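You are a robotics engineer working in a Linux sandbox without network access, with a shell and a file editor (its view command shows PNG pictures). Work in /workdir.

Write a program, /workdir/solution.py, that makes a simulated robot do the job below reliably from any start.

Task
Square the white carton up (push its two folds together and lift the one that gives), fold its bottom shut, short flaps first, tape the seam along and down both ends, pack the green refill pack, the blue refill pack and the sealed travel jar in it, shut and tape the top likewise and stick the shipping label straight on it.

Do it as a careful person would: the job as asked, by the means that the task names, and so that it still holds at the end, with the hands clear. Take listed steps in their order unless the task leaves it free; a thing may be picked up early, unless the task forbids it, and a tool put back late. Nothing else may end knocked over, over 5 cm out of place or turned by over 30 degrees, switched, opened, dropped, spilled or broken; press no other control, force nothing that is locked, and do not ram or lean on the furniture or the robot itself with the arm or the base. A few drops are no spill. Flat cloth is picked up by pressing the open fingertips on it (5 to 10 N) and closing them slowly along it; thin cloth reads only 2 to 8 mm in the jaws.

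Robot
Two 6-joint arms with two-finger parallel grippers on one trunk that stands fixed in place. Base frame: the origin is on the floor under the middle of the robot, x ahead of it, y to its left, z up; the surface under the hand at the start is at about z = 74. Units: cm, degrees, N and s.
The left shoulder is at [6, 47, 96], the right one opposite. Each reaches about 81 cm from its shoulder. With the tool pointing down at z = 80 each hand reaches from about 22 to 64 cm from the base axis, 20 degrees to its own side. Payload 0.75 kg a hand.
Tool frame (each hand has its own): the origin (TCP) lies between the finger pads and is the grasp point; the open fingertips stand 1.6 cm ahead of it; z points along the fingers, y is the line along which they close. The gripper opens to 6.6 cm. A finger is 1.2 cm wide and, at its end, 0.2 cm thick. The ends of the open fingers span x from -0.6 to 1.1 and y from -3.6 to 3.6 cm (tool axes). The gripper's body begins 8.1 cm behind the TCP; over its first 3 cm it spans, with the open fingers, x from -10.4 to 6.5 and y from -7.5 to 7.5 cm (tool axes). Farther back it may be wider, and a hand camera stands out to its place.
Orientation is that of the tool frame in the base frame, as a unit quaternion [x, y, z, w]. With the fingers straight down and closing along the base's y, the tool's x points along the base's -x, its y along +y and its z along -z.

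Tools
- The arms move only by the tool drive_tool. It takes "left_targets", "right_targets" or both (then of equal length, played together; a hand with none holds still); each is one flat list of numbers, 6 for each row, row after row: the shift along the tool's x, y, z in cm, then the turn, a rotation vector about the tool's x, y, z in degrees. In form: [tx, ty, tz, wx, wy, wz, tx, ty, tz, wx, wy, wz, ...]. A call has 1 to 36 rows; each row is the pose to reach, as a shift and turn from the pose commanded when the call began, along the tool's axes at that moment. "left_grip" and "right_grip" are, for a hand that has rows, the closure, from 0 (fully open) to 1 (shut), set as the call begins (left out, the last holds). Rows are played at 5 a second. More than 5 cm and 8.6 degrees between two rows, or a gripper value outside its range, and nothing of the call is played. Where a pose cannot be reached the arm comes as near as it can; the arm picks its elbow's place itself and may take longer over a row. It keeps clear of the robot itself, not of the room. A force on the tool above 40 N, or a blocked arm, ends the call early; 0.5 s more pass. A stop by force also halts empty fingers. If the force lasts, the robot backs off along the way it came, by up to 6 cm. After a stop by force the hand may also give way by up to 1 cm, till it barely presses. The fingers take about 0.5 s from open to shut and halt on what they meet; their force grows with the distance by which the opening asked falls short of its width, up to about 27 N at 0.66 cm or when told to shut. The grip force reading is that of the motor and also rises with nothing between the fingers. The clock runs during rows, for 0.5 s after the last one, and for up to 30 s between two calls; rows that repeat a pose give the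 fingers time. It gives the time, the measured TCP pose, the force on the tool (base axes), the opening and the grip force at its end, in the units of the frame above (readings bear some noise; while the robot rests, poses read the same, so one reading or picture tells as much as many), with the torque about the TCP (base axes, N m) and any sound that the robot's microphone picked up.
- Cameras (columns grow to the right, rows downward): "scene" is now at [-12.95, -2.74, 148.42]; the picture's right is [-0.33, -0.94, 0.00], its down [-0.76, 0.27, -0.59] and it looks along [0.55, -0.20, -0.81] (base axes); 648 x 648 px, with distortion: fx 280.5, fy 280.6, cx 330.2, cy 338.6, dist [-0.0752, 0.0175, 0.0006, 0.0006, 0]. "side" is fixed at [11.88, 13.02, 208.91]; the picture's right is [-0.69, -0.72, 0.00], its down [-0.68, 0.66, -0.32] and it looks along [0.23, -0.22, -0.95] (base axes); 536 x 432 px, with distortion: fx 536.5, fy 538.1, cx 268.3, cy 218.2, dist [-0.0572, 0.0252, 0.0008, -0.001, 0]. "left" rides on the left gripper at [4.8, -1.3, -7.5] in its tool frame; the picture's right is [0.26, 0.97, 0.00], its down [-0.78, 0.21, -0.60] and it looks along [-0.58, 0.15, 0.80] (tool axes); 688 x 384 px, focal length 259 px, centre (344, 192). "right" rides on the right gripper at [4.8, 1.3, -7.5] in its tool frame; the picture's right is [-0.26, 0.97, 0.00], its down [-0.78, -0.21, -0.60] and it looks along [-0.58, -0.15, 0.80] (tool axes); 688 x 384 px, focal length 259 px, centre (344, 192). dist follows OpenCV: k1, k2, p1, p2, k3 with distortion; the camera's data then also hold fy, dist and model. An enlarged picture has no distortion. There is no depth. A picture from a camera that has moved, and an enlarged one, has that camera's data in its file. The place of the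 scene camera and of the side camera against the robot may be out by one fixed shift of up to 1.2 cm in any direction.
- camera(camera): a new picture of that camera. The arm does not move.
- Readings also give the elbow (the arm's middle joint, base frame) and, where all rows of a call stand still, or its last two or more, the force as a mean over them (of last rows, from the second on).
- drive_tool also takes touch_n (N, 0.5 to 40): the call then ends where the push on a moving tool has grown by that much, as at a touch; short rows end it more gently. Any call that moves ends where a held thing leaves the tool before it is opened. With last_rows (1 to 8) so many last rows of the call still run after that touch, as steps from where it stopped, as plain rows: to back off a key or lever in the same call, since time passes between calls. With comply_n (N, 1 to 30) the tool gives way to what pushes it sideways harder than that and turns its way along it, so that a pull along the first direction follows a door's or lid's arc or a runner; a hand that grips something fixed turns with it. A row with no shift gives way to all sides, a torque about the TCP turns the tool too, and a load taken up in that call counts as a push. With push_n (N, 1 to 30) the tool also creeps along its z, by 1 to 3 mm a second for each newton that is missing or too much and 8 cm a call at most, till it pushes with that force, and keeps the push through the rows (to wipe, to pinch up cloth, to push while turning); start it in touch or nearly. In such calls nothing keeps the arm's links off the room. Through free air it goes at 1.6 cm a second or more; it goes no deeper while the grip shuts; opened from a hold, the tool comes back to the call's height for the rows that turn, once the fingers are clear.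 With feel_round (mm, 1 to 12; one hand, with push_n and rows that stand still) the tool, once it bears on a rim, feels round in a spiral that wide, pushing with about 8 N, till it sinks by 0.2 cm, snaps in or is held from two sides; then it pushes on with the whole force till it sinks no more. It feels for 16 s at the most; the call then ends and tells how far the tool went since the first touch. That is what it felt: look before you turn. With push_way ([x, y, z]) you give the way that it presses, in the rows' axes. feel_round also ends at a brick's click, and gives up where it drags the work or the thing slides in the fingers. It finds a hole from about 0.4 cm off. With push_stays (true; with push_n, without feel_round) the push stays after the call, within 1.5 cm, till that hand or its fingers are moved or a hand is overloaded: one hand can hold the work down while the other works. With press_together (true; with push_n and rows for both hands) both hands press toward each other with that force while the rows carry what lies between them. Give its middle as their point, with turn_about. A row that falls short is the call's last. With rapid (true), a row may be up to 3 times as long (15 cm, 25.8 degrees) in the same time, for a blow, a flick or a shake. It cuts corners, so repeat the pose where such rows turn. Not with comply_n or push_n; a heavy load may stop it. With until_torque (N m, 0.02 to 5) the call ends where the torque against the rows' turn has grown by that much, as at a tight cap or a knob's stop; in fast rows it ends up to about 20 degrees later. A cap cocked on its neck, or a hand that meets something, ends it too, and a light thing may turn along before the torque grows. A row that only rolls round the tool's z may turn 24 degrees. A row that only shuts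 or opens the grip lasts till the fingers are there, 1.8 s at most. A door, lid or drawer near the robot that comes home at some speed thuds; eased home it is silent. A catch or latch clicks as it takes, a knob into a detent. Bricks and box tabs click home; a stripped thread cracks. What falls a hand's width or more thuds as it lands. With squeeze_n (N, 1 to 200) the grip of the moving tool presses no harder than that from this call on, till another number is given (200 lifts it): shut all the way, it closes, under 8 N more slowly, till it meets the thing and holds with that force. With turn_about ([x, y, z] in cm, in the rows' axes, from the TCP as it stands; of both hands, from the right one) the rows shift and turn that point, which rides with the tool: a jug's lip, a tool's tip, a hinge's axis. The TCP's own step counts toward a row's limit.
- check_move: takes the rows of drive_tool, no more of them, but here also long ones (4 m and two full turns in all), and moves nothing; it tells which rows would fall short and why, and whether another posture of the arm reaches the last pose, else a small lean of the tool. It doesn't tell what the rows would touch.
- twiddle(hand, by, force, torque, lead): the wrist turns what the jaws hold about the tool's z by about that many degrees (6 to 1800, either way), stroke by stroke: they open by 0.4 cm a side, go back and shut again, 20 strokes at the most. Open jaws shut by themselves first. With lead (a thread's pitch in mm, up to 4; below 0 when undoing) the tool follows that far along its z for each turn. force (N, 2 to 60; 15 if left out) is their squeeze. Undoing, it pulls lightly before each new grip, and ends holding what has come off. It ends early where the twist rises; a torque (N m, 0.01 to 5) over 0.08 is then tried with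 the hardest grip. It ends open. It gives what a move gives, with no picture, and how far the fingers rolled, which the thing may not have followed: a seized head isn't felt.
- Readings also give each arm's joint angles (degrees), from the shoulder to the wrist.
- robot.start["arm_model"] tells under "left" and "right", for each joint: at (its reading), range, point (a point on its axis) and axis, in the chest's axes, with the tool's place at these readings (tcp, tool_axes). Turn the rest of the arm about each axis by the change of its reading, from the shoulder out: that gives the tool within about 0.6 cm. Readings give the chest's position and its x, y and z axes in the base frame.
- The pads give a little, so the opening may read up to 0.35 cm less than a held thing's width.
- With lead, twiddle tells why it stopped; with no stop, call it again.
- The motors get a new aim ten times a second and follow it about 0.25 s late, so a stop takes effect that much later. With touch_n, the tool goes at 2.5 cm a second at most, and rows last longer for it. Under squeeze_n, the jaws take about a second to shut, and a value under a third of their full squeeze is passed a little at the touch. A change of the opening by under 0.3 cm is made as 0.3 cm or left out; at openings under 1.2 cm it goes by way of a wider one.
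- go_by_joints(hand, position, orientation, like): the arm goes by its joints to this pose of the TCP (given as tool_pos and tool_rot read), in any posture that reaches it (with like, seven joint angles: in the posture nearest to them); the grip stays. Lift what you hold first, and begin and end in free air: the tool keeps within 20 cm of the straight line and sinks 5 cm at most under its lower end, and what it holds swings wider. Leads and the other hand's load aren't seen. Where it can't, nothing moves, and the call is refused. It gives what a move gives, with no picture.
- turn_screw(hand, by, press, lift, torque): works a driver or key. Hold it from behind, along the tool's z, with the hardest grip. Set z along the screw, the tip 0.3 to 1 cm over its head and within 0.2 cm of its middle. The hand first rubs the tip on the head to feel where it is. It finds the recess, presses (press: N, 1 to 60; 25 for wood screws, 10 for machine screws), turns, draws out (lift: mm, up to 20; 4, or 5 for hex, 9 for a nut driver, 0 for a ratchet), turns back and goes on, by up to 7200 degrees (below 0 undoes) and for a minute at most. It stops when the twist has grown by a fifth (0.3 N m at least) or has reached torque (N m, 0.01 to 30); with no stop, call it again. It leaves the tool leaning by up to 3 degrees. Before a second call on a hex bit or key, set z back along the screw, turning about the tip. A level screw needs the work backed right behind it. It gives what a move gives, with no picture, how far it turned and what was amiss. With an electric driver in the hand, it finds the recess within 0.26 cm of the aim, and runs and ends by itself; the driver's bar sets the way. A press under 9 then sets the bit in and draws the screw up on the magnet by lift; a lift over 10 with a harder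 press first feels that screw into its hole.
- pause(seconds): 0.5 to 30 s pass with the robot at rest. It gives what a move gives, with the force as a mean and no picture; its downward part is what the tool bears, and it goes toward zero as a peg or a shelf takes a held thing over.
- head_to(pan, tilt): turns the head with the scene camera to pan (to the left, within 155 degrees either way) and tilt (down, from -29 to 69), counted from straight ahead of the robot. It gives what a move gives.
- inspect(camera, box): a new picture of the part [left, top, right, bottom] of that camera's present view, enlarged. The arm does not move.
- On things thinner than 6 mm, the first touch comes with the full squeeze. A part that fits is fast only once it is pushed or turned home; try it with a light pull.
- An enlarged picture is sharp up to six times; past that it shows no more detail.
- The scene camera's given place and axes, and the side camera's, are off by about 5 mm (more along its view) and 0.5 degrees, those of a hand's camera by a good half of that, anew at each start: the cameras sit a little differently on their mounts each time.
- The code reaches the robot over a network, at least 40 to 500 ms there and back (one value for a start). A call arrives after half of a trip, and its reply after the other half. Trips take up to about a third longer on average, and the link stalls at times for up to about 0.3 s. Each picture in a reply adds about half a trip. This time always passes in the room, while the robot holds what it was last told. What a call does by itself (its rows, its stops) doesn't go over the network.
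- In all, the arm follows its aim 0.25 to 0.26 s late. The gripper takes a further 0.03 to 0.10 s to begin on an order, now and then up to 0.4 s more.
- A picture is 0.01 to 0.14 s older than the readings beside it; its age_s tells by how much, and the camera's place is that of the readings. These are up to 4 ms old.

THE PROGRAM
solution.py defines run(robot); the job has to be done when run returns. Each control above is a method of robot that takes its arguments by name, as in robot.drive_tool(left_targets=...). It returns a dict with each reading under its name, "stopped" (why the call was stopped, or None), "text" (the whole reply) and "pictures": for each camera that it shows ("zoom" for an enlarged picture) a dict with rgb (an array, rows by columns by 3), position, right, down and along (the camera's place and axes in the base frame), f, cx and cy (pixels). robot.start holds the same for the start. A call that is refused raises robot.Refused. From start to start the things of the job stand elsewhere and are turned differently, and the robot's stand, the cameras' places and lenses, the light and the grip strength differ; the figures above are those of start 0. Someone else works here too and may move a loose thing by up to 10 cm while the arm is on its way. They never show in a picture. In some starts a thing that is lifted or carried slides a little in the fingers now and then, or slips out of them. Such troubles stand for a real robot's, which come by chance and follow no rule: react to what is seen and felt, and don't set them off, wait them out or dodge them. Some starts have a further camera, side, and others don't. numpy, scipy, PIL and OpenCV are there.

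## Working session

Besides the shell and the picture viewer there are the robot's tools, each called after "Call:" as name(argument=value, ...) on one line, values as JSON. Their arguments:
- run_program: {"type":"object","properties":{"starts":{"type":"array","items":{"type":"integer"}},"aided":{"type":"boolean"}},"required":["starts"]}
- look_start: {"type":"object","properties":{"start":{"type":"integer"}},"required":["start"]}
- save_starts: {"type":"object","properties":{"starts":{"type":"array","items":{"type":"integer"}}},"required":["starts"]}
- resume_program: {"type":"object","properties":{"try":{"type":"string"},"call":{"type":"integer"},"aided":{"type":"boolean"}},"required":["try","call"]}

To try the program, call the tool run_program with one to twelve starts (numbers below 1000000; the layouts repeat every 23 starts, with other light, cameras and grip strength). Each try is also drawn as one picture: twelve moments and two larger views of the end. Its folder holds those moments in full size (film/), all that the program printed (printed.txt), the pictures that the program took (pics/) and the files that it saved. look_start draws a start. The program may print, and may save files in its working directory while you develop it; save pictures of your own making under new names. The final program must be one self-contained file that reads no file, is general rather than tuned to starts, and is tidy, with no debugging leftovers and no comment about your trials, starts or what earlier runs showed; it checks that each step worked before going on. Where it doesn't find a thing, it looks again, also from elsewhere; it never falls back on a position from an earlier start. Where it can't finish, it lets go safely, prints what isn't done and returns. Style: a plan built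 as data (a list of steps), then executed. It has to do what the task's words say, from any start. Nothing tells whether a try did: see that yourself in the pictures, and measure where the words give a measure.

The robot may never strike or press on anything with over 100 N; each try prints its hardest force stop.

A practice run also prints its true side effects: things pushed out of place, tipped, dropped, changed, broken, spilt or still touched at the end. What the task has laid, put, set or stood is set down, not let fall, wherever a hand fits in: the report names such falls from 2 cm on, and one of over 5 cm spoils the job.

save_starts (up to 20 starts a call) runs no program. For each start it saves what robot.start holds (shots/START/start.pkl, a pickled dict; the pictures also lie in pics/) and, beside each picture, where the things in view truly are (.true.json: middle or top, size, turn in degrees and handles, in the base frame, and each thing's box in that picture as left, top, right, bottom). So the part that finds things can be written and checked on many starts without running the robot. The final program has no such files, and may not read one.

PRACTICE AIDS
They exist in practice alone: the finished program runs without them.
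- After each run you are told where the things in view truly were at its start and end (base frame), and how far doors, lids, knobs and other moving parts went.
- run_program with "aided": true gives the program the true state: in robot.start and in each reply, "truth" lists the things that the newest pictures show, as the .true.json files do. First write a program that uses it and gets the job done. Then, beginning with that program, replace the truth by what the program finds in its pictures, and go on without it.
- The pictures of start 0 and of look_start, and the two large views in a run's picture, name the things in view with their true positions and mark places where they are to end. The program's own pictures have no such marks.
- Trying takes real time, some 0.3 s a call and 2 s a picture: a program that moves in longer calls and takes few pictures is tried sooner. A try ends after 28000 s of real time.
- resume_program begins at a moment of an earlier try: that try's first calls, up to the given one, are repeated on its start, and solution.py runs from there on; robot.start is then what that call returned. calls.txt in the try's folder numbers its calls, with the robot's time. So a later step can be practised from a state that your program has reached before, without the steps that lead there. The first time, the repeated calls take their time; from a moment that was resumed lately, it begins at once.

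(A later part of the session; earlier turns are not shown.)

```bash
cd /workdir; mkdir -p tmp; cat > tmp/sheet.py <<'E'
import pickle, json, numpy as np
from PIL import Image, ImageDraw
ims=[]
for s in range(23):
    d=pickle.load(open(f'shots/{s}/start.pkl','rb'))
    things={}
    for c in d['pictures']:
        t=json.load(open(f'shots/{s}/pics/000_{c}.true.json'))
        for th in t['things']:
            k=th['name']+(str(th['centre']) if th['name']=='refill pack' else '')
            things[k]=th
    print('==',s,list(d['pictures']),d['left_tool_pos'],d['right_tool_pos'],d['head pan, tilt'], d['pictures']['scene']['position'],d['pictures']['scene']['f'],d['pictures']['scene']['rgb'].shape, d['arm_model']['left']['point'][1], d['chest position'])
    for k,th in things.items():
        if 'flap' in k: continue
        print('   ',th['name'],th.get('centre',th.get('top')),th.get('size'),th.get('yaw'),th.get('pivot',''))
E
python3 tmp/sheet.py
```

```text
== 0 ['scene', 'right', 'left', 'side'] [34.48, 7.31, 99.95] [35.54, -27.79, 102.65] [-19.5, 54.1] [-12.95  -2.74 148.42] 280.5 (648, 648, 3) [6.0, 47.0, 0.0] [-0.01, 0.02, 96.0]
    white carton [47.8, -23.3, 74.2] [22.0, 12.1, 0.4] -80.0 
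    refill pack [31.2, 4.2, 76.0] [11.5, 5.2, 4.0] -88.0 
    white carton inside [42.4, -24.3, 81.8] [20.8, 13.8] -80.0 
    refill pack [40.9, 2.7, 76.0] [11.5, 5.2, 4.0] 113.0 
    sealed travel jar [41.4, 14.2, 79.1] [5.6, 5.6, 10.2] -78.0 
    shipping label [55.4, 3.3, 81.5] [7.6, 11.4, 0.0] -67.0 
    white carton left wall [47.1, -19.8, 74.8] None None [48.5, -27.2, 74.9]
    label feeder [57.8, 4.3, 77.7] [12.0, 11.8, 7.5] -67.0 
    white carton back wall [50.4, -38.1, 75.1] None None [52.4, -48.9, 74.9]
== 1 ['scene', 'right', 'left', 'side'] [33.21, 11.9, 99.9] [32.67, -13.31, 103.91] [-6.9, 57.9] [-13.03  -0.93 147.88] 349.7 (648, 648, 3) [6.0, 47.0, 0.0] [0.01, 0.0, 96.0]
    white carton [45.0, -17.5, 74.2] [22.0, 12.1, 0.4] -90.0 
    refill pack [32.4, 14.5, 76.0] [11.5, 5.2, 4.0] -110.0 
    white carton inside [39.5, -17.5, 81.8] [20.8, 13.8] -90.0 
    refill pack [44.6, 3.4, 76.0] [11.5, 5.2, 4.0] 100.0 
    sealed travel jar [43.1, 25.8, 79.1] [5.6, 5.6, 10.2] 75.0 
    shipping label [55.0, 9.0, 81.5] [7.6, 11.4, 0.0] -90.0 
    white carton left wall [45.0, -14.0, 74.8] None None [45.0, -21.5, 74.9]
    label feeder [57.6, 9.0, 77.7] [12.0, 11.8, 7.5] -90.0 
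    white carton back wall [45.0, -32.5, 75.1] None None [45.0, -43.5, 74.9]
== 2 ['scene', 'right', 'left', 'side'] [34.5, 7.18, 103.15] [29.98, -18.71, 109.3] [2.7, 48.0] [-11.79   0.43 149.32] 365.2 (648, 648, 3) [6.0, 47.0, 0.0] [-0.01, 0.01, 95.98]
    white carton [40.0, -17.5, 74.2] [22.0, 12.1, 0.4] -90.0 
    refill pack [27.5, 5.0, 76.0] [11.5, 5.2, 4.0] -86.0 
    white carton inside [34.5, -17.5, 81.8] [20.8, 13.8] -90.0 
    refill pack [39.4, 0.4, 76.0] [11.5, 5.2, 4.0] -115.0 
    sealed travel jar [32.7, 24.2, 79.1] [5.6, 5.6, 10.2] 90.0 
    shipping label [50.0, 9.0, 81.5] [7.6, 11.4, 0.0] -90.0 
    label feeder [52.6, 9.0, 77.7] [12.0, 11.8, 7.5] -90.0 
    white carton left wall [40.0, -14.0, 74.8] None None [40.0, -21.5, 74.9]
    white carton back wall [40.0, -32.5, 75.1] None None [40.0, -43.5, 74.9]
== 3 ['scene', 'right', 'left', 'side'] [32.53, 13.72, 104.07] [31.86, -15.24, 105.23] [2.5, 60.0] [-13.26   0.33 147.61] 300.7 (648, 648, 3) [6.0, 47.0, 0.0] [-0.01, -0.01, 96.0]
    white carton [35.8, -19.7, 74.2] [22.0, 12.1, 0.4] -62.0 
    refill pack [25.8, 7.2, 76.0] [11.5, 5.2, 4.0] -91.0 
    white carton inside [30.9, -22.2, 81.8] [20.8, 13.8] -62.0 
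    refill pack [38.8, 6.8, 76.0] [11.5, 5.2, 4.0] -30.0 
    sealed travel jar [35.7, 29.3, 79.1] [5.6, 5.6, 10.2] -63.0 
    shipping label [51.6, 11.4, 81.5] [7.6, 11.4, 0.0] -92.0 
    white carton left wall [34.1, -16.6, 74.8] None None [37.6, -23.2, 74.9]
    label feeder [54.2, 11.3, 77.7] [12.0, 11.8, 7.5] -92.0 
    white carton back wall [42.8, -32.9, 75.1] None None [48.0, -42.6, 74.9]
== 4 ['scene', 'right', 'left', 'side'] [32.09, 14.66, 102.61] [33.1, -12.17, 99.92] [2.4, 59.7] [-13.22   0.31 147.64] 334.2 (648, 648, 3) [6.0, 47.0, 0.0] [0.0, 0.0, 96.0]
    white carton [41.8, -15.2, 74.2] [22.0, 12.1, 0.4] -83.0 
    refill pack [27.1, 10.4, 76.0] [11.5, 5.2, 4.0] -79.0 
    white carton inside [36.3, -15.9, 81.8] [20.8, 13.8] -83.0 
    refill pack [36.3, 15.5, 76.0] [11.5, 5.2, 4.0] 77.0 
    sealed travel jar [42.0, 28.5, 79.1] [5.6, 5.6, 10.2] 160.0 
    shipping label [46.7, 13.5, 81.5] [7.6, 11.4, 0.0] -83.0 
    white carton left wall [41.3, -11.7, 74.8] None None [42.3, -19.1, 74.9]
    label feeder [49.3, 13.8, 77.7] [12.0, 11.8, 7.5] -83.0 
    white carton back wall [43.7, -30.0, 75.1] None None [45.1, -40.9, 74.9]
    leaflet [69.8, -19.6, 87.3] [42.0, 19.3, 26.5] -87.0 
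== 5 ['scene', 'right', 'left', 'side'] [27.44, 9.11, 107.64] [31.44, -16.09, 103.4] [3.7, 47.9] [-11.79   0.58 149.35] 369.9 (648, 648, 3) [6.0, 47.0, 0.0] [0.01, -0.01, 96.0]
    white carton [34.3, -11.2, 74.2] [22.0, 12.1, 0.4] -75.0 
    refill pack [30.2, 9.3, 76.0] [11.5, 5.2, 4.0] 61.0 
    white carton inside [29.0, -12.6, 81.8] [20.8, 13.8] -75.0 
    refill pack [44.9, 11.0, 76.0] [11.5, 5.2, 4.0] 69.0 
    sealed travel jar [34.4, 22.8, 79.1] [5.6, 5.6, 10.2] 20.0 
    shipping label [58.3, 9.5, 81.5] [7.6, 11.4, 0.0] -66.0 
    white carton left wall [33.5, -7.8, 74.8] None None [35.3, -15.1, 74.9]
    white carton back wall [38.1, -25.7, 75.1] None None [40.9, -36.4, 74.9]
    label feeder [60.6, 10.5, 77.7] [12.0, 11.8, 7.5] -66.0 
== 6 ['scene', 'right', 'left', 'side'] [34.6, 6.61, 103.68] [30.72, -17.34, 109.09] [-4.0, 48.0] [-11.8   -0.62 149.33] 345.8 (648, 648, 3) [6.0, 47.0, 0.0] [-0.0, 0.0, 95.99]
    refill pack [32.7, -15.0, 76.0] [11.5, 5.2, 4.0] -104.0 
    white carton inside [48.2, -18.2, 81.8] [20.8, 13.8] -92.0 
    refill pack [31.2, -0.3, 76.0] [11.5, 5.2, 4.0] -91.0 
    sealed travel jar [32.5, 17.5, 79.1] [5.6, 5.6, 10.2] 90.0 
    shipping label [52.8, 2.6, 81.5] [7.6, 11.4, 0.0] -59.0 
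    label feeder [55.0, 3.9, 77.7] [12.0, 11.8, 7.5] -59.0 
    white carton left wall [53.8, -14.9, 74.8] None None [53.5, -22.4, 74.9]
    white carton back wall [53.0, -33.4, 75.1] None None [52.5, -44.4, 74.9]
== 7 ['scene', 'right', 'left', 'side'] [27.22, 9.71, 106.92] [32.0, -14.92, 106.25] [-0.2, 58.9] [-1.3100e+01 -3.0000e-02  1.4776e+02] 336.7 (648, 648, 3) [6.0, 47.0, 0.0] [-0.0, 0.01, 96.01]
    refill pack [26.9, 6.0, 76.0] [11.5, 5.2, 4.0] -102.0 
    white carton inside [37.1, -16.4, 81.8] [20.8, 13.8] -96.0 
    refill pack [37.2, 5.2, 76.0] [11.5, 5.2, 4.0] -70.0 
    sealed travel jar [33.4, 33.1, 79.1] [5.6, 5.6, 10.2] -39.0 
    shipping label [47.2, 9.1, 81.5] [7.6, 11.4, 0.0] -84.0 
    white carton left wall [42.8, -13.4, 74.8] None None [42.1, -20.9, 74.9]
    white carton back wall [41.0, -31.8, 75.1] None None [40.0, -42.8, 74.9]
    label feeder [49.8, 9.4, 77.7] [12.0, 11.8, 7.5] -84.0 
== 8 ['scene', 'right', 'left', 'side'] [32.51, 13.73, 103.29] [25.97, -12.82, 109.7] [2.2, 52.0] [-12.24   0.33 148.71] 286.0 (648, 648, 3) [6.0, 47.0, 0.0] [-0.0, -0.02, 95.99]
    refill pack [28.0, 1.1, 76.0] [11.5, 5.2, 4.0] -72.0 
    white carton inside [43.6, -16.0, 81.8] [20.8, 13.8] -83.0 
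    refill pack [37.4, 7.6, 76.0] [11.5, 5.2, 4.0] -89.0 
    sealed travel jar [37.5, 25.2, 79.1] [5.6, 5.6, 10.2] -176.0 
    shipping label [47.3, 14.7, 81.5] [7.6, 11.4, 0.0] -108.0 
    label feeder [49.8, 13.9, 77.7] [12.0, 11.8, 7.5] -108.0 
    white carton left wall [48.6, -11.9, 74.8] None None [49.5, -19.4, 74.9]
== 9 ['scene', 'right', 'left', 'side'] [34.98, 3.13, 99.73] [33.51, -29.14, 105.06] [-4.6, 60.6] [-13.37  -0.59 147.54] 344.0 (648, 648, 3) [6.0, 47.0, 0.0] [0.0, -0.0, 96.01]
    white carton [38.2, -26.2, 74.2] [22.0, 12.1, 0.4] -88.0 
    refill pack [28.3, 16.8, 76.0] [11.5, 5.2, 4.0] 0.0 
    white carton inside [32.8, -26.4, 81.8] [20.8, 13.8] -88.0 
    refill pack [27.9, -0.2, 76.0] [11.5, 5.2, 4.0] -112.0 
    sealed travel jar [54.3, -9.1, 79.1] [5.6, 5.6, 10.2] -112.0 
    shipping label [53.4, 5.5, 81.5] [7.6, 11.4, 0.0] -98.0 
    label feeder [55.9, 5.2, 77.7] [12.0, 11.8, 7.5] -98.0 
    white carton left wall [38.1, -22.7, 74.8] None None [38.4, -30.2, 74.9]
    white carton back wall [38.7, -41.2, 75.1] None None [39.1, -52.2, 74.9]
== 10 ['scene', 'right', 'left', 'side'] [29.96, 18.93, 112.81] [34.34, -7.8, 99.84] [2.3, 60.1] [-13.28   0.3  147.59] 380.1 (648, 648, 3) [6.0, 47.0, 0.0] [0.0, -0.01, 95.99]
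    white carton [31.0, -12.7, 74.2] [22.0, 12.1, 0.4] -75.0 
    refill pack [28.6, 12.8, 76.0] [11.5, 5.2, 4.0] -54.0 
    white carton inside [25.7, -14.1, 81.8] [20.8, 13.8] -75.0 
    refill pack [27.4, 30.8, 76.0] [11.5, 5.2, 4.0] 111.0 
    sealed travel jar [44.6, 24.7, 79.1] [5.6, 5.6, 10.2] 83.0 
    shipping label [43.1, 10.7, 81.5] [7.6, 11.4, 0.0] -64.0 
    white carton left wall [30.1, -9.3, 74.8] None None [32.0, -16.6, 74.9]
    label feeder [45.5, 11.9, 77.7] [12.0, 11.8, 7.5] -64.0 
    white carton back wall [34.8, -27.2, 75.1] None None [37.6, -37.9, 74.9]
    leaflet [72.7, -18.5, 87.3] [42.0, 19.3, 26.5] -80.0 
== 11 ['scene', 'right', 'left', 'side'] [32.34, 14.15, 104.53] [32.73, -13.12, 100.01] [-6.6, 44.8] [-11.51  -1.06 149.83] 314.2 (648, 648, 3) [6.0, 47.0, 0.0] [-0.02, -0.01, 96.01]
    white carton [43.4, -14.4, 74.2] [22.0, 12.1, 0.4] -58.0 
    refill pack [31.0, 13.0, 76.0] [11.5, 5.2, 4.0] -87.0 
    white carton inside [38.8, -17.3, 81.8] [20.8, 13.8] -58.0 
    refill pack [41.4, 11.3, 76.0] [11.5, 5.2, 4.0] -112.0 
    sealed travel jar [37.3, 26.9, 79.1] [5.6, 5.6, 10.2] 25.0 
    shipping label [54.6, 11.3, 81.5] [7.6, 11.4, 0.0] -80.0 
    white carton left wall [41.5, -11.4, 74.8] None None [45.5, -17.8, 74.9]
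    white carton back wall [51.3, -27.1, 75.1] None None [57.2, -36.5, 74.9]
    label feeder [57.1, 11.8, 77.7] [12.0, 11.8, 7.5] -80.0 
== 12 ['scene', 'right', 'left', 'side'] [26.02, 12.56, 109.18] [33.68, -10.21, 99.91] [10.4, 62.5] [-13.73   1.28 147.29] 350.3 (648, 648, 3) [6.0, 47.0, 0.0] [-0.02, -0.0, 96.0]
    white carton [40.0, -12.5, 74.2] [22.0, 12.1, 0.4] -90.0 
    refill pack [26.2, 9.2, 76.0] [11.5, 5.2, 4.0] 78.0 
    white carton inside [34.5, -12.5, 81.8] [20.8, 13.8] -90.0 
    refill pack [37.0, 10.0, 76.0] [11.5, 5.2, 4.0] -93.0 
    sealed travel jar [27.2, 27.3, 79.1] [5.6, 5.6, 10.2] 106.0 
    shipping label [50.0, 14.0, 81.5] [7.6, 11.4, 0.0] -90.0 
    white carton left wall [40.0, -9.0, 74.8] None None [40.0, -16.5, 74.9]
    white carton back wall [40.0, -27.5, 75.1] None None [40.0, -38.5, 74.9]
    label feeder [52.6, 14.0, 77.7] [12.0, 11.8, 7.5] -90.0 
== 13 ['scene', 'right', 'left', 'side'] [34.98, 3.88, 99.74] [36.03, -27.31, 108.33] [-4.8, 43.7] [-11.37  -0.77 150.02] 307.7 (648, 648, 3) [6.0, 47.0, 0.0] [0.0, -0.01, 95.97]
    white carton [46.9, -30.2, 74.2] [22.0, 12.1, 0.4] -77.0 
    refill pack [35.0, -9.2, 76.0] [11.5, 5.2, 4.0] -98.0 
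    white carton inside [41.5, -31.4, 81.8] [20.8, 13.8] -77.0 
    refill pack [47.3, -4.1, 76.0] [11.5, 5.2, 4.0] 80.0 
    sealed travel jar [50.5, 15.8, 79.1] [5.6, 5.6, 10.2] -137.0 
    shipping label [63.4, -5.2, 81.5] [7.6, 11.4, 0.0] -91.0 
    white carton left wall [46.1, -26.7, 74.8] None None [47.8, -34.1, 74.9]
    label feeder [66.0, -5.2, 77.7] [12.0, 11.8, 7.5] -91.0 
    white carton back wall [50.2, -44.8, 75.1] None None [52.7, -55.5, 74.9]
== 14 ['scene', 'right', 'left', 'side'] [35.31, 22.29, 106.94] [27.25, -9.52, 106.32] [-3.4, 47.9] [-11.79  -0.53 149.34] 313.0 (648, 648, 3) [6.0, 47.0, 0.0] [0.01, 0.01, 96.0]
    white carton [45.4, -7.8, 74.2] [22.0, 12.1, 0.4] -77.0 
    refill pack [26.5, 11.5, 76.0] [11.5, 5.2, 4.0] -77.0 
    white carton inside [40.1, -9.0, 81.8] [20.8, 13.8] -77.0 
    refill pack [42.4, 14.2, 76.0] [11.5, 5.2, 4.0] -33.0 
    sealed travel jar [30.2, 25.6, 79.1] [5.6, 5.6, 10.2] 49.0 
    shipping label [56.1, 14.5, 81.5] [7.6, 11.4, 0.0] -93.0 
    white carton left wall [44.6, -4.4, 74.8] None None [46.3, -11.7, 74.9]
    label feeder [58.7, 14.4, 77.7] [12.0, 11.8, 7.5] -93.0 
    white carton back wall [48.9, -22.4, 75.1] None None [51.4, -33.1, 74.9]
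== 15 ['scene', 'right', 'left', 'side'] [33.8, 10.05, 102.95] [37.51, -18.16, 99.92] [0.9, 59.2] [-1.3150e+01  1.2000e-01  1.4772e+02] 316.9 (648, 648, 3) [6.0, 47.0, 0.0] [0.0, -0.02, 96.0]
    white carton [38.3, -19.7, 74.2] [22.0, 12.1, 0.4] -82.0 
    refill pack [45.5, 21.0, 76.0] [11.5, 5.2, 4.0] -43.0 
    white carton inside [32.9, -20.4, 81.8] [20.8, 13.8] -82.0 
    refill pack [35.3, 3.9, 76.0] [11.5, 5.2, 4.0] -94.0 
    sealed travel jar [32.3, 18.9, 79.1] [5.6, 5.6, 10.2] 94.0 
    shipping label [56.8, 2.4, 81.5] [7.6, 11.4, 0.0] -106.0 
    white carton left wall [37.8, -16.2, 74.8] None None [38.9, -23.6, 74.9]
    white carton back wall [40.4, -34.5, 75.1] None None [41.9, -45.4, 74.9]
    label feeder [59.3, 1.7, 77.7] [12.0, 11.8, 7.5] -106.0 
    leaflet [77.8, -29.5, 87.3] [42.0, 19.3, 26.5] -96.0 
== 16 ['scene', 'right', 'left', 'side'] [26.53, 11.57, 108.76] [32.59, -13.37, 99.99] [5.3, 47.3] [-11.74   0.83 149.45] 278.4 (648, 648, 3) [6.0, 47.0, 0.0] [0.0, -0.0, 96.0]
    white carton [40.5, -11.3, 74.2] [22.0, 12.1, 0.4] -81.0 
    refill pack [32.1, 13.5, 76.0] [11.5, 5.2, 4.0] -77.0 
    white carton inside [35.1, -12.2, 81.8] [20.8, 13.8] -81.0 
    refill pack [44.0, 13.0, 76.0] [11.5, 5.2, 4.0] -51.0 
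    sealed travel jar [36.9, 30.3, 79.1] [5.6, 5.6, 10.2] 163.0 
    shipping label [58.4, 15.1, 81.5] [7.6, 11.4, 0.0] -108.0 
    white carton left wall [40.0, -7.8, 74.8] None None [41.1, -15.3, 74.9]
    white carton back wall [42.8, -26.1, 75.1] None None [44.5, -37.0, 74.9]
== 17 ['scene', 'right', 'left', 'side'] [33.32, 11.69, 104.13] [34.03, -24.26, 109.38] [-3.9, 48.9] [-11.9   -0.59 149.19] 298.4 (648, 648, 3) [6.0, 47.0, 0.0] [0.01, 0.01, 96.0]
    white carton [48.7, -21.4, 74.2] [22.0, 12.1, 0.4] -89.0 
    refill pack [36.1, 2.4, 76.0] [11.5, 5.2, 4.0] -91.0 
    white carton inside [43.2, -21.5, 81.8] [20.8, 13.8] -89.0 
    refill pack [47.1, 1.5, 76.0] [11.5, 5.2, 4.0] -15.0 
    sealed travel jar [44.9, 25.3, 79.1] [5.6, 5.6, 10.2] 49.0 
    shipping label [60.5, 8.2, 81.5] [7.6, 11.4, 0.0] -96.0 
    white carton left wall [48.6, -17.9, 74.8] None None [48.8, -25.4, 74.9]
    white carton back wall [49.0, -36.4, 75.1] None None [49.3, -47.4, 74.9]
    label feeder [63.1, 7.9, 77.7] [12.0, 11.8, 7.5] -96.0 
== 18 ['scene', 'right', 'left', 'side'] [34.76, 30.91, 104.33] [28.67, -2.95, 104.5] [12.5, 57.3] [-13.08   1.69 147.97] 333.7 (648, 648, 3) [6.0, 47.0, 0.0] [-0.02, 0.01, 95.99]
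    white carton [32.3, -8.5, 74.2] [22.0, 12.1, 0.4] -80.0 
    refill pack [31.3, 12.2, 76.0] [11.5, 5.2, 4.0] -168.0 
    white carton inside [27.0, -9.5, 81.8] [20.8, 13.8] -80.0 
    refill pack [24.9, 40.0, 76.0] [11.5, 5.2, 4.0] 179.0 
    sealed travel jar [31.0, 32.4, 79.1] [5.6, 5.6, 10.2] -84.0 
    shipping label [47.2, 11.5, 81.5] [7.6, 11.4, 0.0] -94.0 
    white carton left wall [31.7, -5.0, 74.8] None None [33.0, -12.4, 74.9]
    label feeder [49.8, 11.3, 77.7] [12.0, 11.8, 7.5] -94.0 
    white carton back wall [35.0, -23.2, 75.1] None None [37.0, -34.1, 74.9]
== 19 ['scene', 'right', 'left', 'side'] [28.58, 3.78, 106.55] [43.24, -39.4, 102.93] [-9.3, 56.7] [-12.91  -1.27 148.06] 317.5 (648, 648, 3) [6.0, 47.0, 0.0] [-0.01, 0.02, 96.0]
    white carton [41.1, -24.4, 74.2] [22.0, 12.1, 0.4] -88.0 
    refill pack [29.1, 13.2, 76.0] [11.5, 5.2, 4.0] -68.0 
    white carton inside [35.6, -24.6, 81.8] [20.8, 13.8] -88.0 
    refill pack [24.8, -4.4, 76.0] [11.5, 5.2, 4.0] 132.0 
    sealed travel jar [51.0, 10.7, 79.1] [5.6, 5.6, 10.2] 162.0 
    shipping label [48.6, -3.2, 81.5] [7.6, 11.4, 0.0] -82.0 
    white carton back wall [41.5, -39.4, 75.1] None None [41.8, -50.4, 74.9]
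    white carton left wall [41.0, -20.9, 74.8] None None [41.2, -28.4, 74.9]
    blue tape gun [46.5, -64.6, 76.9] [30.7, 12.5, 5.8] -10.0 
    label feeder [51.1, -2.9, 77.7] [12.0, 11.8, 7.5] -82.0 
== 20 ['scene', 'right', 'left', 'side'] [35.02, 3.72, 99.79] [39.74, -32.11, 102.71] [-11.0, 63.1] [-13.83  -1.33 147.21] 347.3 (648, 648, 3) [6.0, 47.0, 0.0] [-0.01, 0.0, 95.99]
    white carton [34.3, -27.7, 74.2] [22.0, 12.1, 0.4] -76.0 
    refill pack [25.2, 10.7, 76.0] [11.5, 5.2, 4.0] -135.0 
    white carton inside [29.0, -29.0, 81.8] [20.8, 13.8] -76.0 
    refill pack [27.7, -3.8, 76.0] [11.5, 5.2, 4.0] -168.0 
    sealed travel jar [37.9, 23.2, 79.1] [5.6, 5.6, 10.2] -118.0 
    shipping label [42.4, -0.1, 81.5] [7.6, 11.4, 0.0] -73.0 
    label feeder [44.9, 0.6, 77.7] [12.0, 11.8, 7.5] -73.0 
    white carton back wall [37.9, -42.3, 75.1] None None [40.6, -52.9, 74.9]
    white carton left wall [33.5, -24.3, 74.8] None None [35.3, -31.6, 74.9]
    blue tape gun [44.3, -61.6, 76.9] [30.7, 12.5, 5.8] -10.0 
== 21 ['scene', 'right', 'left', 'side'] [34.49, 7.28, 101.91] [37.04, -19.17, 100.1] [-1.1, 53.2] [-12.39  -0.16 148.54] 306.2 (648, 648, 3) [6.0, 47.0, 0.0] [0.0, 0.0, 96.0]
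    white carton [44.1, -21.1, 74.2] [22.0, 12.1, 0.4] -76.0 
    refill pack [41.7, -1.8, 76.0] [11.5, 5.2, 4.0] -27.0 
    white carton inside [38.8, -22.5, 81.8] [20.8, 13.8] -76.0 
    refill pack [39.7, 24.7, 76.0] [11.5, 5.2, 4.0] -168.0 
    sealed travel jar [44.0, 9.8, 79.1] [5.6, 5.6, 10.2] -98.0 
    shipping label [56.5, 0.2, 81.5] [7.6, 11.4, 0.0] -78.0 
    white carton left wall [43.2, -17.7, 74.8] None None [45.1, -25.0, 74.9]
    white carton back wall [47.8, -35.6, 75.1] None None [50.6, -46.3, 74.9]
    label feeder [59.1, 0.7, 77.7] [12.0, 11.8, 7.5] -78.0 
== 22 ['scene', 'right', 'left', 'side'] [36.39, 20.5, 100.08] [32.72, -13.04, 105.38] [-0.5, 53.4] [-1.2400e+01 -7.0000e-02  1.4852e+02] 345.4 (648, 648, 3) [6.0, 47.0, 0.0] [0.01, 0.01, 95.99]
    white carton [42.1, -14.7, 74.2] [22.0, 12.1, 0.4] -85.0 
    refill pack [31.9, 12.3, 76.0] [11.5, 5.2, 4.0] -68.0 
    white carton inside [36.7, -15.2, 81.8] [20.8, 13.8] -85.0 
    refill pack [43.1, 13.0, 76.0] [11.5, 5.2, 4.0] -95.0 
    sealed travel jar [45.4, 26.3, 79.1] [5.6, 5.6, 10.2] 179.0 
    shipping label [53.7, 14.9, 81.5] [7.6, 11.4, 0.0] -110.0 
    label feeder [56.1, 14.0, 77.7] [12.0, 11.8, 7.5] -110.0 
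    white carton left wall [41.8, -11.2, 74.8] None None [42.5, -18.7, 74.9]
    white carton back wall [43.5, -29.6, 75.1] None None [44.5, -40.6, 74.9]
```

```bash
cd /workdir; cat > solution.py <<'E'
import numpy as np
from PIL import Image
def run(robot):
    print([m for m in dir(robot) if not m.startswith('_')])
    print(robot.start.get('truth'))
    for i,(c,b) in enumerate([('scene',[215,165,355,305]),('scene',[340,220,460,340]),('scene',[190,270,310,390]),('scene',[280,240,420,380]),('side',[60,0,260,200]),('side',[290,30,400,140]),('side',[120,180,230,290])]):
        r=robot.inspect(camera=c,box=b)
        print(r['text'])
        p=r['pictures']['zoom']
        print({k:(v.shape if k=='rgb' else v) for k,v in p.items()})
E
```

```text
(no output)
```

Call:
run_program(starts=[0], aided=true)

```text
start 0: the program ran to its end; ended at 2 s after 7 calls; force stops 0; side effects: none; picture: runs/003_start0/film.png
truly, at the start (base frame, cm): white carton middle [47.8, -23.3, 74.2], turned -80.0 degrees; refill pack middle [31.2, 4.2, 76.0], turned -88.0 degrees; white carton inside top [42.4, -24.3, 81.8], turned -80.0 degrees; refill pack middle [40.9, 2.7, 76.0], turned 113.0 degrees; sealed travel jar middle [41.4, 14.2, 79.1], turned -78.0 degrees; shipping label middle [55.4, 3.3, 81.5], turned -67.0 degrees; white carton left bottom flap middle [37.8, -21.5, 74.8], turned to 0.0 degrees (shut 90.0, open 0.0); white carton front bottom flap middle [38.0, -25.1, 74.2], turned to 0.0 degrees (shut 90.0, open 0.0); white carton back bottom flap middle [40.7, -39.8, 75.1], turned to 0.0 degrees (shut 90.0, open 0.0); white carton left wall middle [47.1, -19.8, 74.8], turned to 2.0 degrees (shut 90.0, open 0.0); label feeder middle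 [57.8, 4.3, 77.7], turned -67.0 degrees; white carton back wall middle [50.4, -38.1, 75.1], turned to 178.0 degrees (shut 90.0, open 0.0); white carton left top flap middle [56.5, -18.2, 74.8], turned to 0.0 degrees (shut 90.0, open 0.0); white carton front top flap middle [57.5, -21.5, 74.2], turned to 0.0 degrees (shut 90.0, open 0.0); white carton back top flap middle [60.2, -36.3, 75.1], turned to 0.0 degrees (shut 90.0, open 0.0)
truly, at the end (base frame, cm): white carton middle [47.8, -23.3, 74.2], turned -80.0 degrees; refill pack middle [31.2, 4.2, 76.0], turned -88.0 degrees; white carton inside top [42.4, -24.3, 81.8], turned -80.0 degrees; refill pack middle [40.9, 2.7, 76.0], turned 113.0 degrees; sealed travel jar middle [41.4, 14.2, 79.1], turned -78.0 degrees; shipping label middle [55.4, 3.3, 81.5], turned -67.0 degrees; white carton left bottom flap middle [37.8, -21.5, 74.8], turned to 0.0 degrees (shut 90.0, open 0.0); white carton front bottom flap middle [38.0, -25.1, 74.2], turned to 0.0 degrees (shut 90.0, open 0.0); white carton back bottom flap middle [40.7, -39.8, 75.1], turned to 0.0 degrees (shut 90.0, open 0.0); white carton left wall middle [47.1, -19.8, 74.8], turned to 2.0 degrees (shut 90.0, open 0.0); label feeder middle [57.8, 4.3, 77.7], turned -67.0 degrees; white carton back wall middle [50.4, -38.1, 75.1], turned to 178.0 degrees (shut 90.0, open 0.0); white carton left top flap middle [56.5, -18.2, 74.8], turned to 0.0 degrees (shut 90.0, open 0.0); white carton front top flap middle [57.5, -21.5, 74.2], turned to 0.0 degrees (shut 90.0, open 0.0); white carton back top flap middle [60.2, -36.3, 75.1], turned to 0.0 degrees (shut 90.0, open 0.0)
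truly, parts that move: white carton left bottom flap turns from 90 (shut) to 0 (open) degrees: 0 at the start, 0 to 0 on the way, 0 at the end; white carton front bottom flap turns from 90 (shut) to 0 (open) degrees: 0 at the start, 0 to 0 on the way, 0 at the end; white carton back bottom flap turns from 90 (shut) to 0 (open) degrees: 0 at the start, 0 to 0 on the way, 0 at the end; white carton left wall turns from 90 (shut) to 0 (open) degrees: 2 at the start, 2 to 2 on the way, 2 at the end; white carton back wall turns from 90 (shut) to 0 (open) degrees: 178 at the start, 178 to 178 on the way, 178 at the end; white carton left top flap turns from 90 (shut) to 0 (open) degrees: 0 at the start, 0 to 0 on the way, 0 at the end; white carton front top flap turns from 90 (shut) to 0 (open) degrees: 0 at the start, 0 to 0 on the way, 0 at the end; white carton back top flap turns from 90 (shut) to 0 (open) degrees: 0 at the start, 0 to 0 on the way, 0 at the end
1.5, 74.2], 'handles': [[60.4, -21.0, 74.2]], 'moves': 'turns', 'axis': [0.18, -0.98, 0.0], 'pivot': [53.7, -22.2, 74.2], 'now': 0.0, 'shut_open': [90.0, 0.0]}, {'name': 'white carton back top flap', 'centre': [60.2, -36.3, 75.1], 'handles': [[63.1, -35.8, 75.1]], 'moves': 'turns', 'axis': [-0.18, 0.98, 0.0], 'pivot': [56.4, -37.0, 75.1], 'now': 0.0, 'shut_open': [90.0, 0.0]}]
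4.40 times; it has an f, cx and cy of its own
{'position': array([-12.95,  -2.74, 148.42]), 'right': array([-0.3331, -0.9429,  0.    ]), 'down': array([-0.7635,  0.2697, -0.5868]), 'along': array([ 0.5533, -0.1955, -0.8097]), 'f': 1234.8, 'cx': 532.2, 'cy': 796.0, 'age_s': 0.034, 'rgb': (648, 648, 3)}
5.24 times; it has an f, cx and cy of its own
{'position': array([-12.95,  -2.74, 148.42]), 'right': array([-0.3331, -0.9429,  0.    ]), 'down': array([-0.7635,  0.2697, -0.5868]), 'along': array([ 0.5533, -0.1955, -0.8097]), 'f': 1469.4, 'cx': -51.3, 'cy': 640.0, 'age_s': 0.037, 'rgb': (648, 648, 3)}
5.25 times; it has an f, cx and cy of its own
{'position': array([-12.95,  -2.74, 148.42]), 'right': array([-0.3331, -0.9429,  0.    ]), 'down': array([-0.7635,  0.2697, -0.5868]), 'along': array([ 0.5533, -0.1955, -0.8097]), 'f': 1472.6, 'cx': 754.0, 'cy': 370.7, 'age_s': 0.033, 'rgb': (648, 648, 3)}
4.56 times; it has an f, cx and cy of its own
{'position': array([-12.95,  -2.74, 148.42]), 'right': array([-0.3331, -0.9429,  0.    ]), 'down': array([-0.7635,  0.2697, -0.5868]), 'along': array([ 0.5533, -0.1955, -0.8097]), 'f': 1279.3, 'cx': 231.8, 'cy': 457.5, 'age_s': 0.039, 'rgb': (648, 648, 3)}
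2.14 times; it has an f, cx and cy of its own
{'position': array([ 11.88,  13.02, 208.91]), 'right': array([-0.6935, -0.7205,  0.    ]), 'down': array([-0.682 ,  0.6564, -0.3224]), 'along': array([ 0.2323, -0.2235, -0.9466]), 'f': 1146.4, 'cx': 502.7, 'cy': 472.5, 'age_s': 0.048, 'rgb': (434, 536, 3)}
3.88 times; it has an f, cx and cy of its own
{'position': array([ 11.88,  13.02, 208.91]), 'right': array([-0.6935, -0.7205,  0.    ]), 'down': array([-0.682 ,  0.6564, -0.3224]), 'along': array([ 0.2323, -0.2235, -0.9466]), 'f': 2084.1, 'cx': -33.1, 'cy': 737.2, 'age_s': 0.068, 'rgb': (434, 536, 3)}
3.94 times; it has an f, cx and cy of its own
{'position': array([ 11.88,  13.02, 208.91]), 'right': array([-0.6935, -0.7205,  0.    ]), 'down': array([-0.682 ,  0.6564, -0.3224]), 'along': array([ 0.2323, -0.2235, -0.9466]), 'f': 2113.7, 'cx': 636.6, 'cy': 150.7, 'age_s': 0.04, 'rgb': (434, 536, 3)}
```

```bash
cd /workdir; ls -R runs/003_start0 | head -60; cat runs/003_start0/calls.txt; head -c 1500 runs/003_start0/printed.txt
```

```text
runs/003_start0:
calls.txt
film
film.png
pics
printed.txt
solution.py

runs/003_start0/film:
00_0s.png
01_0s.png
02_0s.png
03_0s.png
04_0s.png
05_0s.png
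06_2s.png
07_2s.png
08_2s.png
09_2s.png
10_2s.png
11_2s.png

runs/003_start0/pics:
000_left.json
000_left.png
000_right.json
000_right.png
000_scene.json
000_scene.png
000_side.json
000_side.png
001_zoom.json
001_zoom.png
002_zoom.json
002_zoom.png
003_zoom.json
003_zoom.png
004_zoom.json
004_zoom.png
005_zoom.json
005_zoom.png
006_zoom.json
006_zoom.png
007_zoom.json
007_zoom.png
1 0.1 s inspect
2 0.4 s inspect
3 0.6 s inspect
4 0.9 s inspect
5 1.1 s inspect
6 1.3 s inspect
7 1.6 s inspect
['Refused', 'start']
[{'name': 'white carton', 'centre': [47.8, -23.3, 74.2], 'size': [22.0, 12.1, 0.4], 'yaw': -80.0, 'tilt': 0, 'foot_top_z': [74.0, 74.3]}, {'name': 'refill pack', 'centre': [31.2, 4.2, 76.0], 'size': [11.5, 5.2, 4.0], 'yaw': -88.0, 'tilt': 0, 'foot_top_z': [74.0, 78.0]}, {'name': 'white carton inside', 'top': [42.4, -24.3, 81.8], 'size': [20.8, 13.8], 'yaw': -80.0}, {'name': 'refill pack', 'centre': [40.9, 2.7, 76.0], 'size': [11.5, 5.2, 4.0], 'yaw': 113.0, 'tilt': 0, 'foot_top_z': [74.0, 78.0]}, {'name': 'sealed travel jar', 'centre': [41.4, 14.2, 79.1], 'size': [5.6, 5.6, 10.2], 'yaw': -78.0, 'tilt': 0, 'foot_top_z': [74.0, 84.2]}, {'name': 'shipping label', 'centre': [55.4, 3.3, 81.5], 'size': [7.6, 11.4, 0.0], 'yaw': -67.0, 'tilt': 0, 'foot_top_z': [81.4, 81.6]}, {'name': 'white carton left bottom flap', 'centre': [37.8, -21.5, 74.8], 'handles': [[35.3, -24.4, 74.9]], 'moves': 'turns', 'axis': [0.18, -0.98, 0.03], 'pivot': [41.6, -20.9, 74.8], 'now': 0.0, 'shut_open': [90.0, 0.0]}, {'name': 'white carton front bottom flap', 'centre': [38.0, -25.1, 74.2], 'handles': [[34.5, -22.1, 74.2]], 'moves': 'turns', 'axis': [-0.18, 0.98, 0.0], 'pivot': [41.8, -24.4, 74.2], 'now': 0.0, 'shut_open': [90.0, 0.0]}, {'name': 'white carton back bottom flap', 'centre': [40.7, -39.8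, 75.1], 'handles': [[38.4, -43.8, 75.1]], 'moves': 'turns', 'axis': [0.18, -0.98, 0.0], 'pivot': [44.5, -39.1, 75.1], 'now': 0.0, 'shut_open': [90.0, 0.0]}, {'name': 'white carton left wall',
```

View /workdir/runs/003_start0/film.png

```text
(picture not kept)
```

View /workdir/runs/003_start0/pics/001_zoom.png

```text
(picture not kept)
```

View /workdir/runs/003_start0/pics/004_zoom.png

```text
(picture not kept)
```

View /workdir/runs/003_start0/pics/003_zoom.png

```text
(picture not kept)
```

View /workdir/runs/003_start0/pics/006_zoom.png

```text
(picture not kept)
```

```bash
cd /workdir; cat > tmp/sheet2.py <<'E'
import pickle, json, numpy as np, cv2
from PIL import Image, ImageDraw
def ortho(p,z,x0=5,x1=100,y0=-85,y1=55,s=3.0):
    xs=np.arange(x1,x0,-1/s); ys=np.arange(y1,y0,-1/s)
    X,Y=np.meshgrid(xs,ys,indexing='ij')
    P=np.stack([X,Y,np.full_like(X,z)],-1)-p['position']
    a=P@p['right']/(P@p['along']); b=P@p['down']/(P@p['along'])
    if 'dist' in p:
        k1,k2,p1,p2,k3=p['dist']; r2=a*a+b*b; g=1+k1*r2+k2*r2*r2
        a,b=a*g+2*p1*a*b+p2*(r2+2*a*a), b*g+p1*(r2+2*b*b)+2*p2*a*b
    u=p['f']*a+p['cx']; v=p.get('fy',p['f'])*b+p['cy']
    return cv2.remap(p['rgb'],u.astype('f4'),v.astype('f4'),cv2.INTER_LINEAR)
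ims=[]
for s in range(23):
    d=pickle.load(open(f'shots/{s}/start.pkl','rb'))
    im=ortho(d['pictures']['side'],74).copy()
    cv2.putText(im,str(s),(5,20),0,0.7,(255,255,0),2)
    ims.append(im)
    print(s,d['pictures']['side']['position'],d['pictures']['side']['f'])
ims.append(ims[0]*0)
for k in range(2):
    Image.fromarray(np.vstack([np.hstack(ims[k*12+i*3:k*12+i*3+3]) for i in range(4)])).save(f'tmp/lay{k}.png')
E
python3 tmp/sheet2.py
```

```text
0 [ 11.88  13.02 208.91] 536.5
1 [ 21.35 -32.05 180.65] 414.6
2 [ 38.6    6.25 183.74] 465.4
3 [ 33.16   7.18 181.5 ] 388.6
4 [ 37.93 -16.9  220.18] 544.3
5 [ -9.61 -15.04 211.16] 544.3
6 [ 11.7    1.47 212.71] 505.8
7 [ 34.76  33.12 178.91] 437.0
8 [ 48.74  -9.27 218.5 ] 544.3
9 [ 17.5  -20.93 187.1 ] 421.6
10 [  0.42  12.87 179.17] 374.9
11 [ 24.45 -35.91 174.  ] 422.1
12 [ 18.86 -35.89 178.04] 433.4
13 [ 28.37 -46.03 184.8 ] 448.4
14 [ 25.01  10.22 180.34] 331.5
15 [  8.22   0.93 214.57] 544.3
16 [ 39.54  21.12 176.12] 437.5
17 [ 19.    17.6  180.32] 466.3
18 [ 27.77 -31.33 181.15] 395.4
19 [ 14.01 -11.15 182.65] 403.6
20 [ 12.92 -10.92 180.98] 379.9
21 [ -2.55  -2.82 208.49] 544.3
22 [ 56.2   10.79 184.22] 426.5
```

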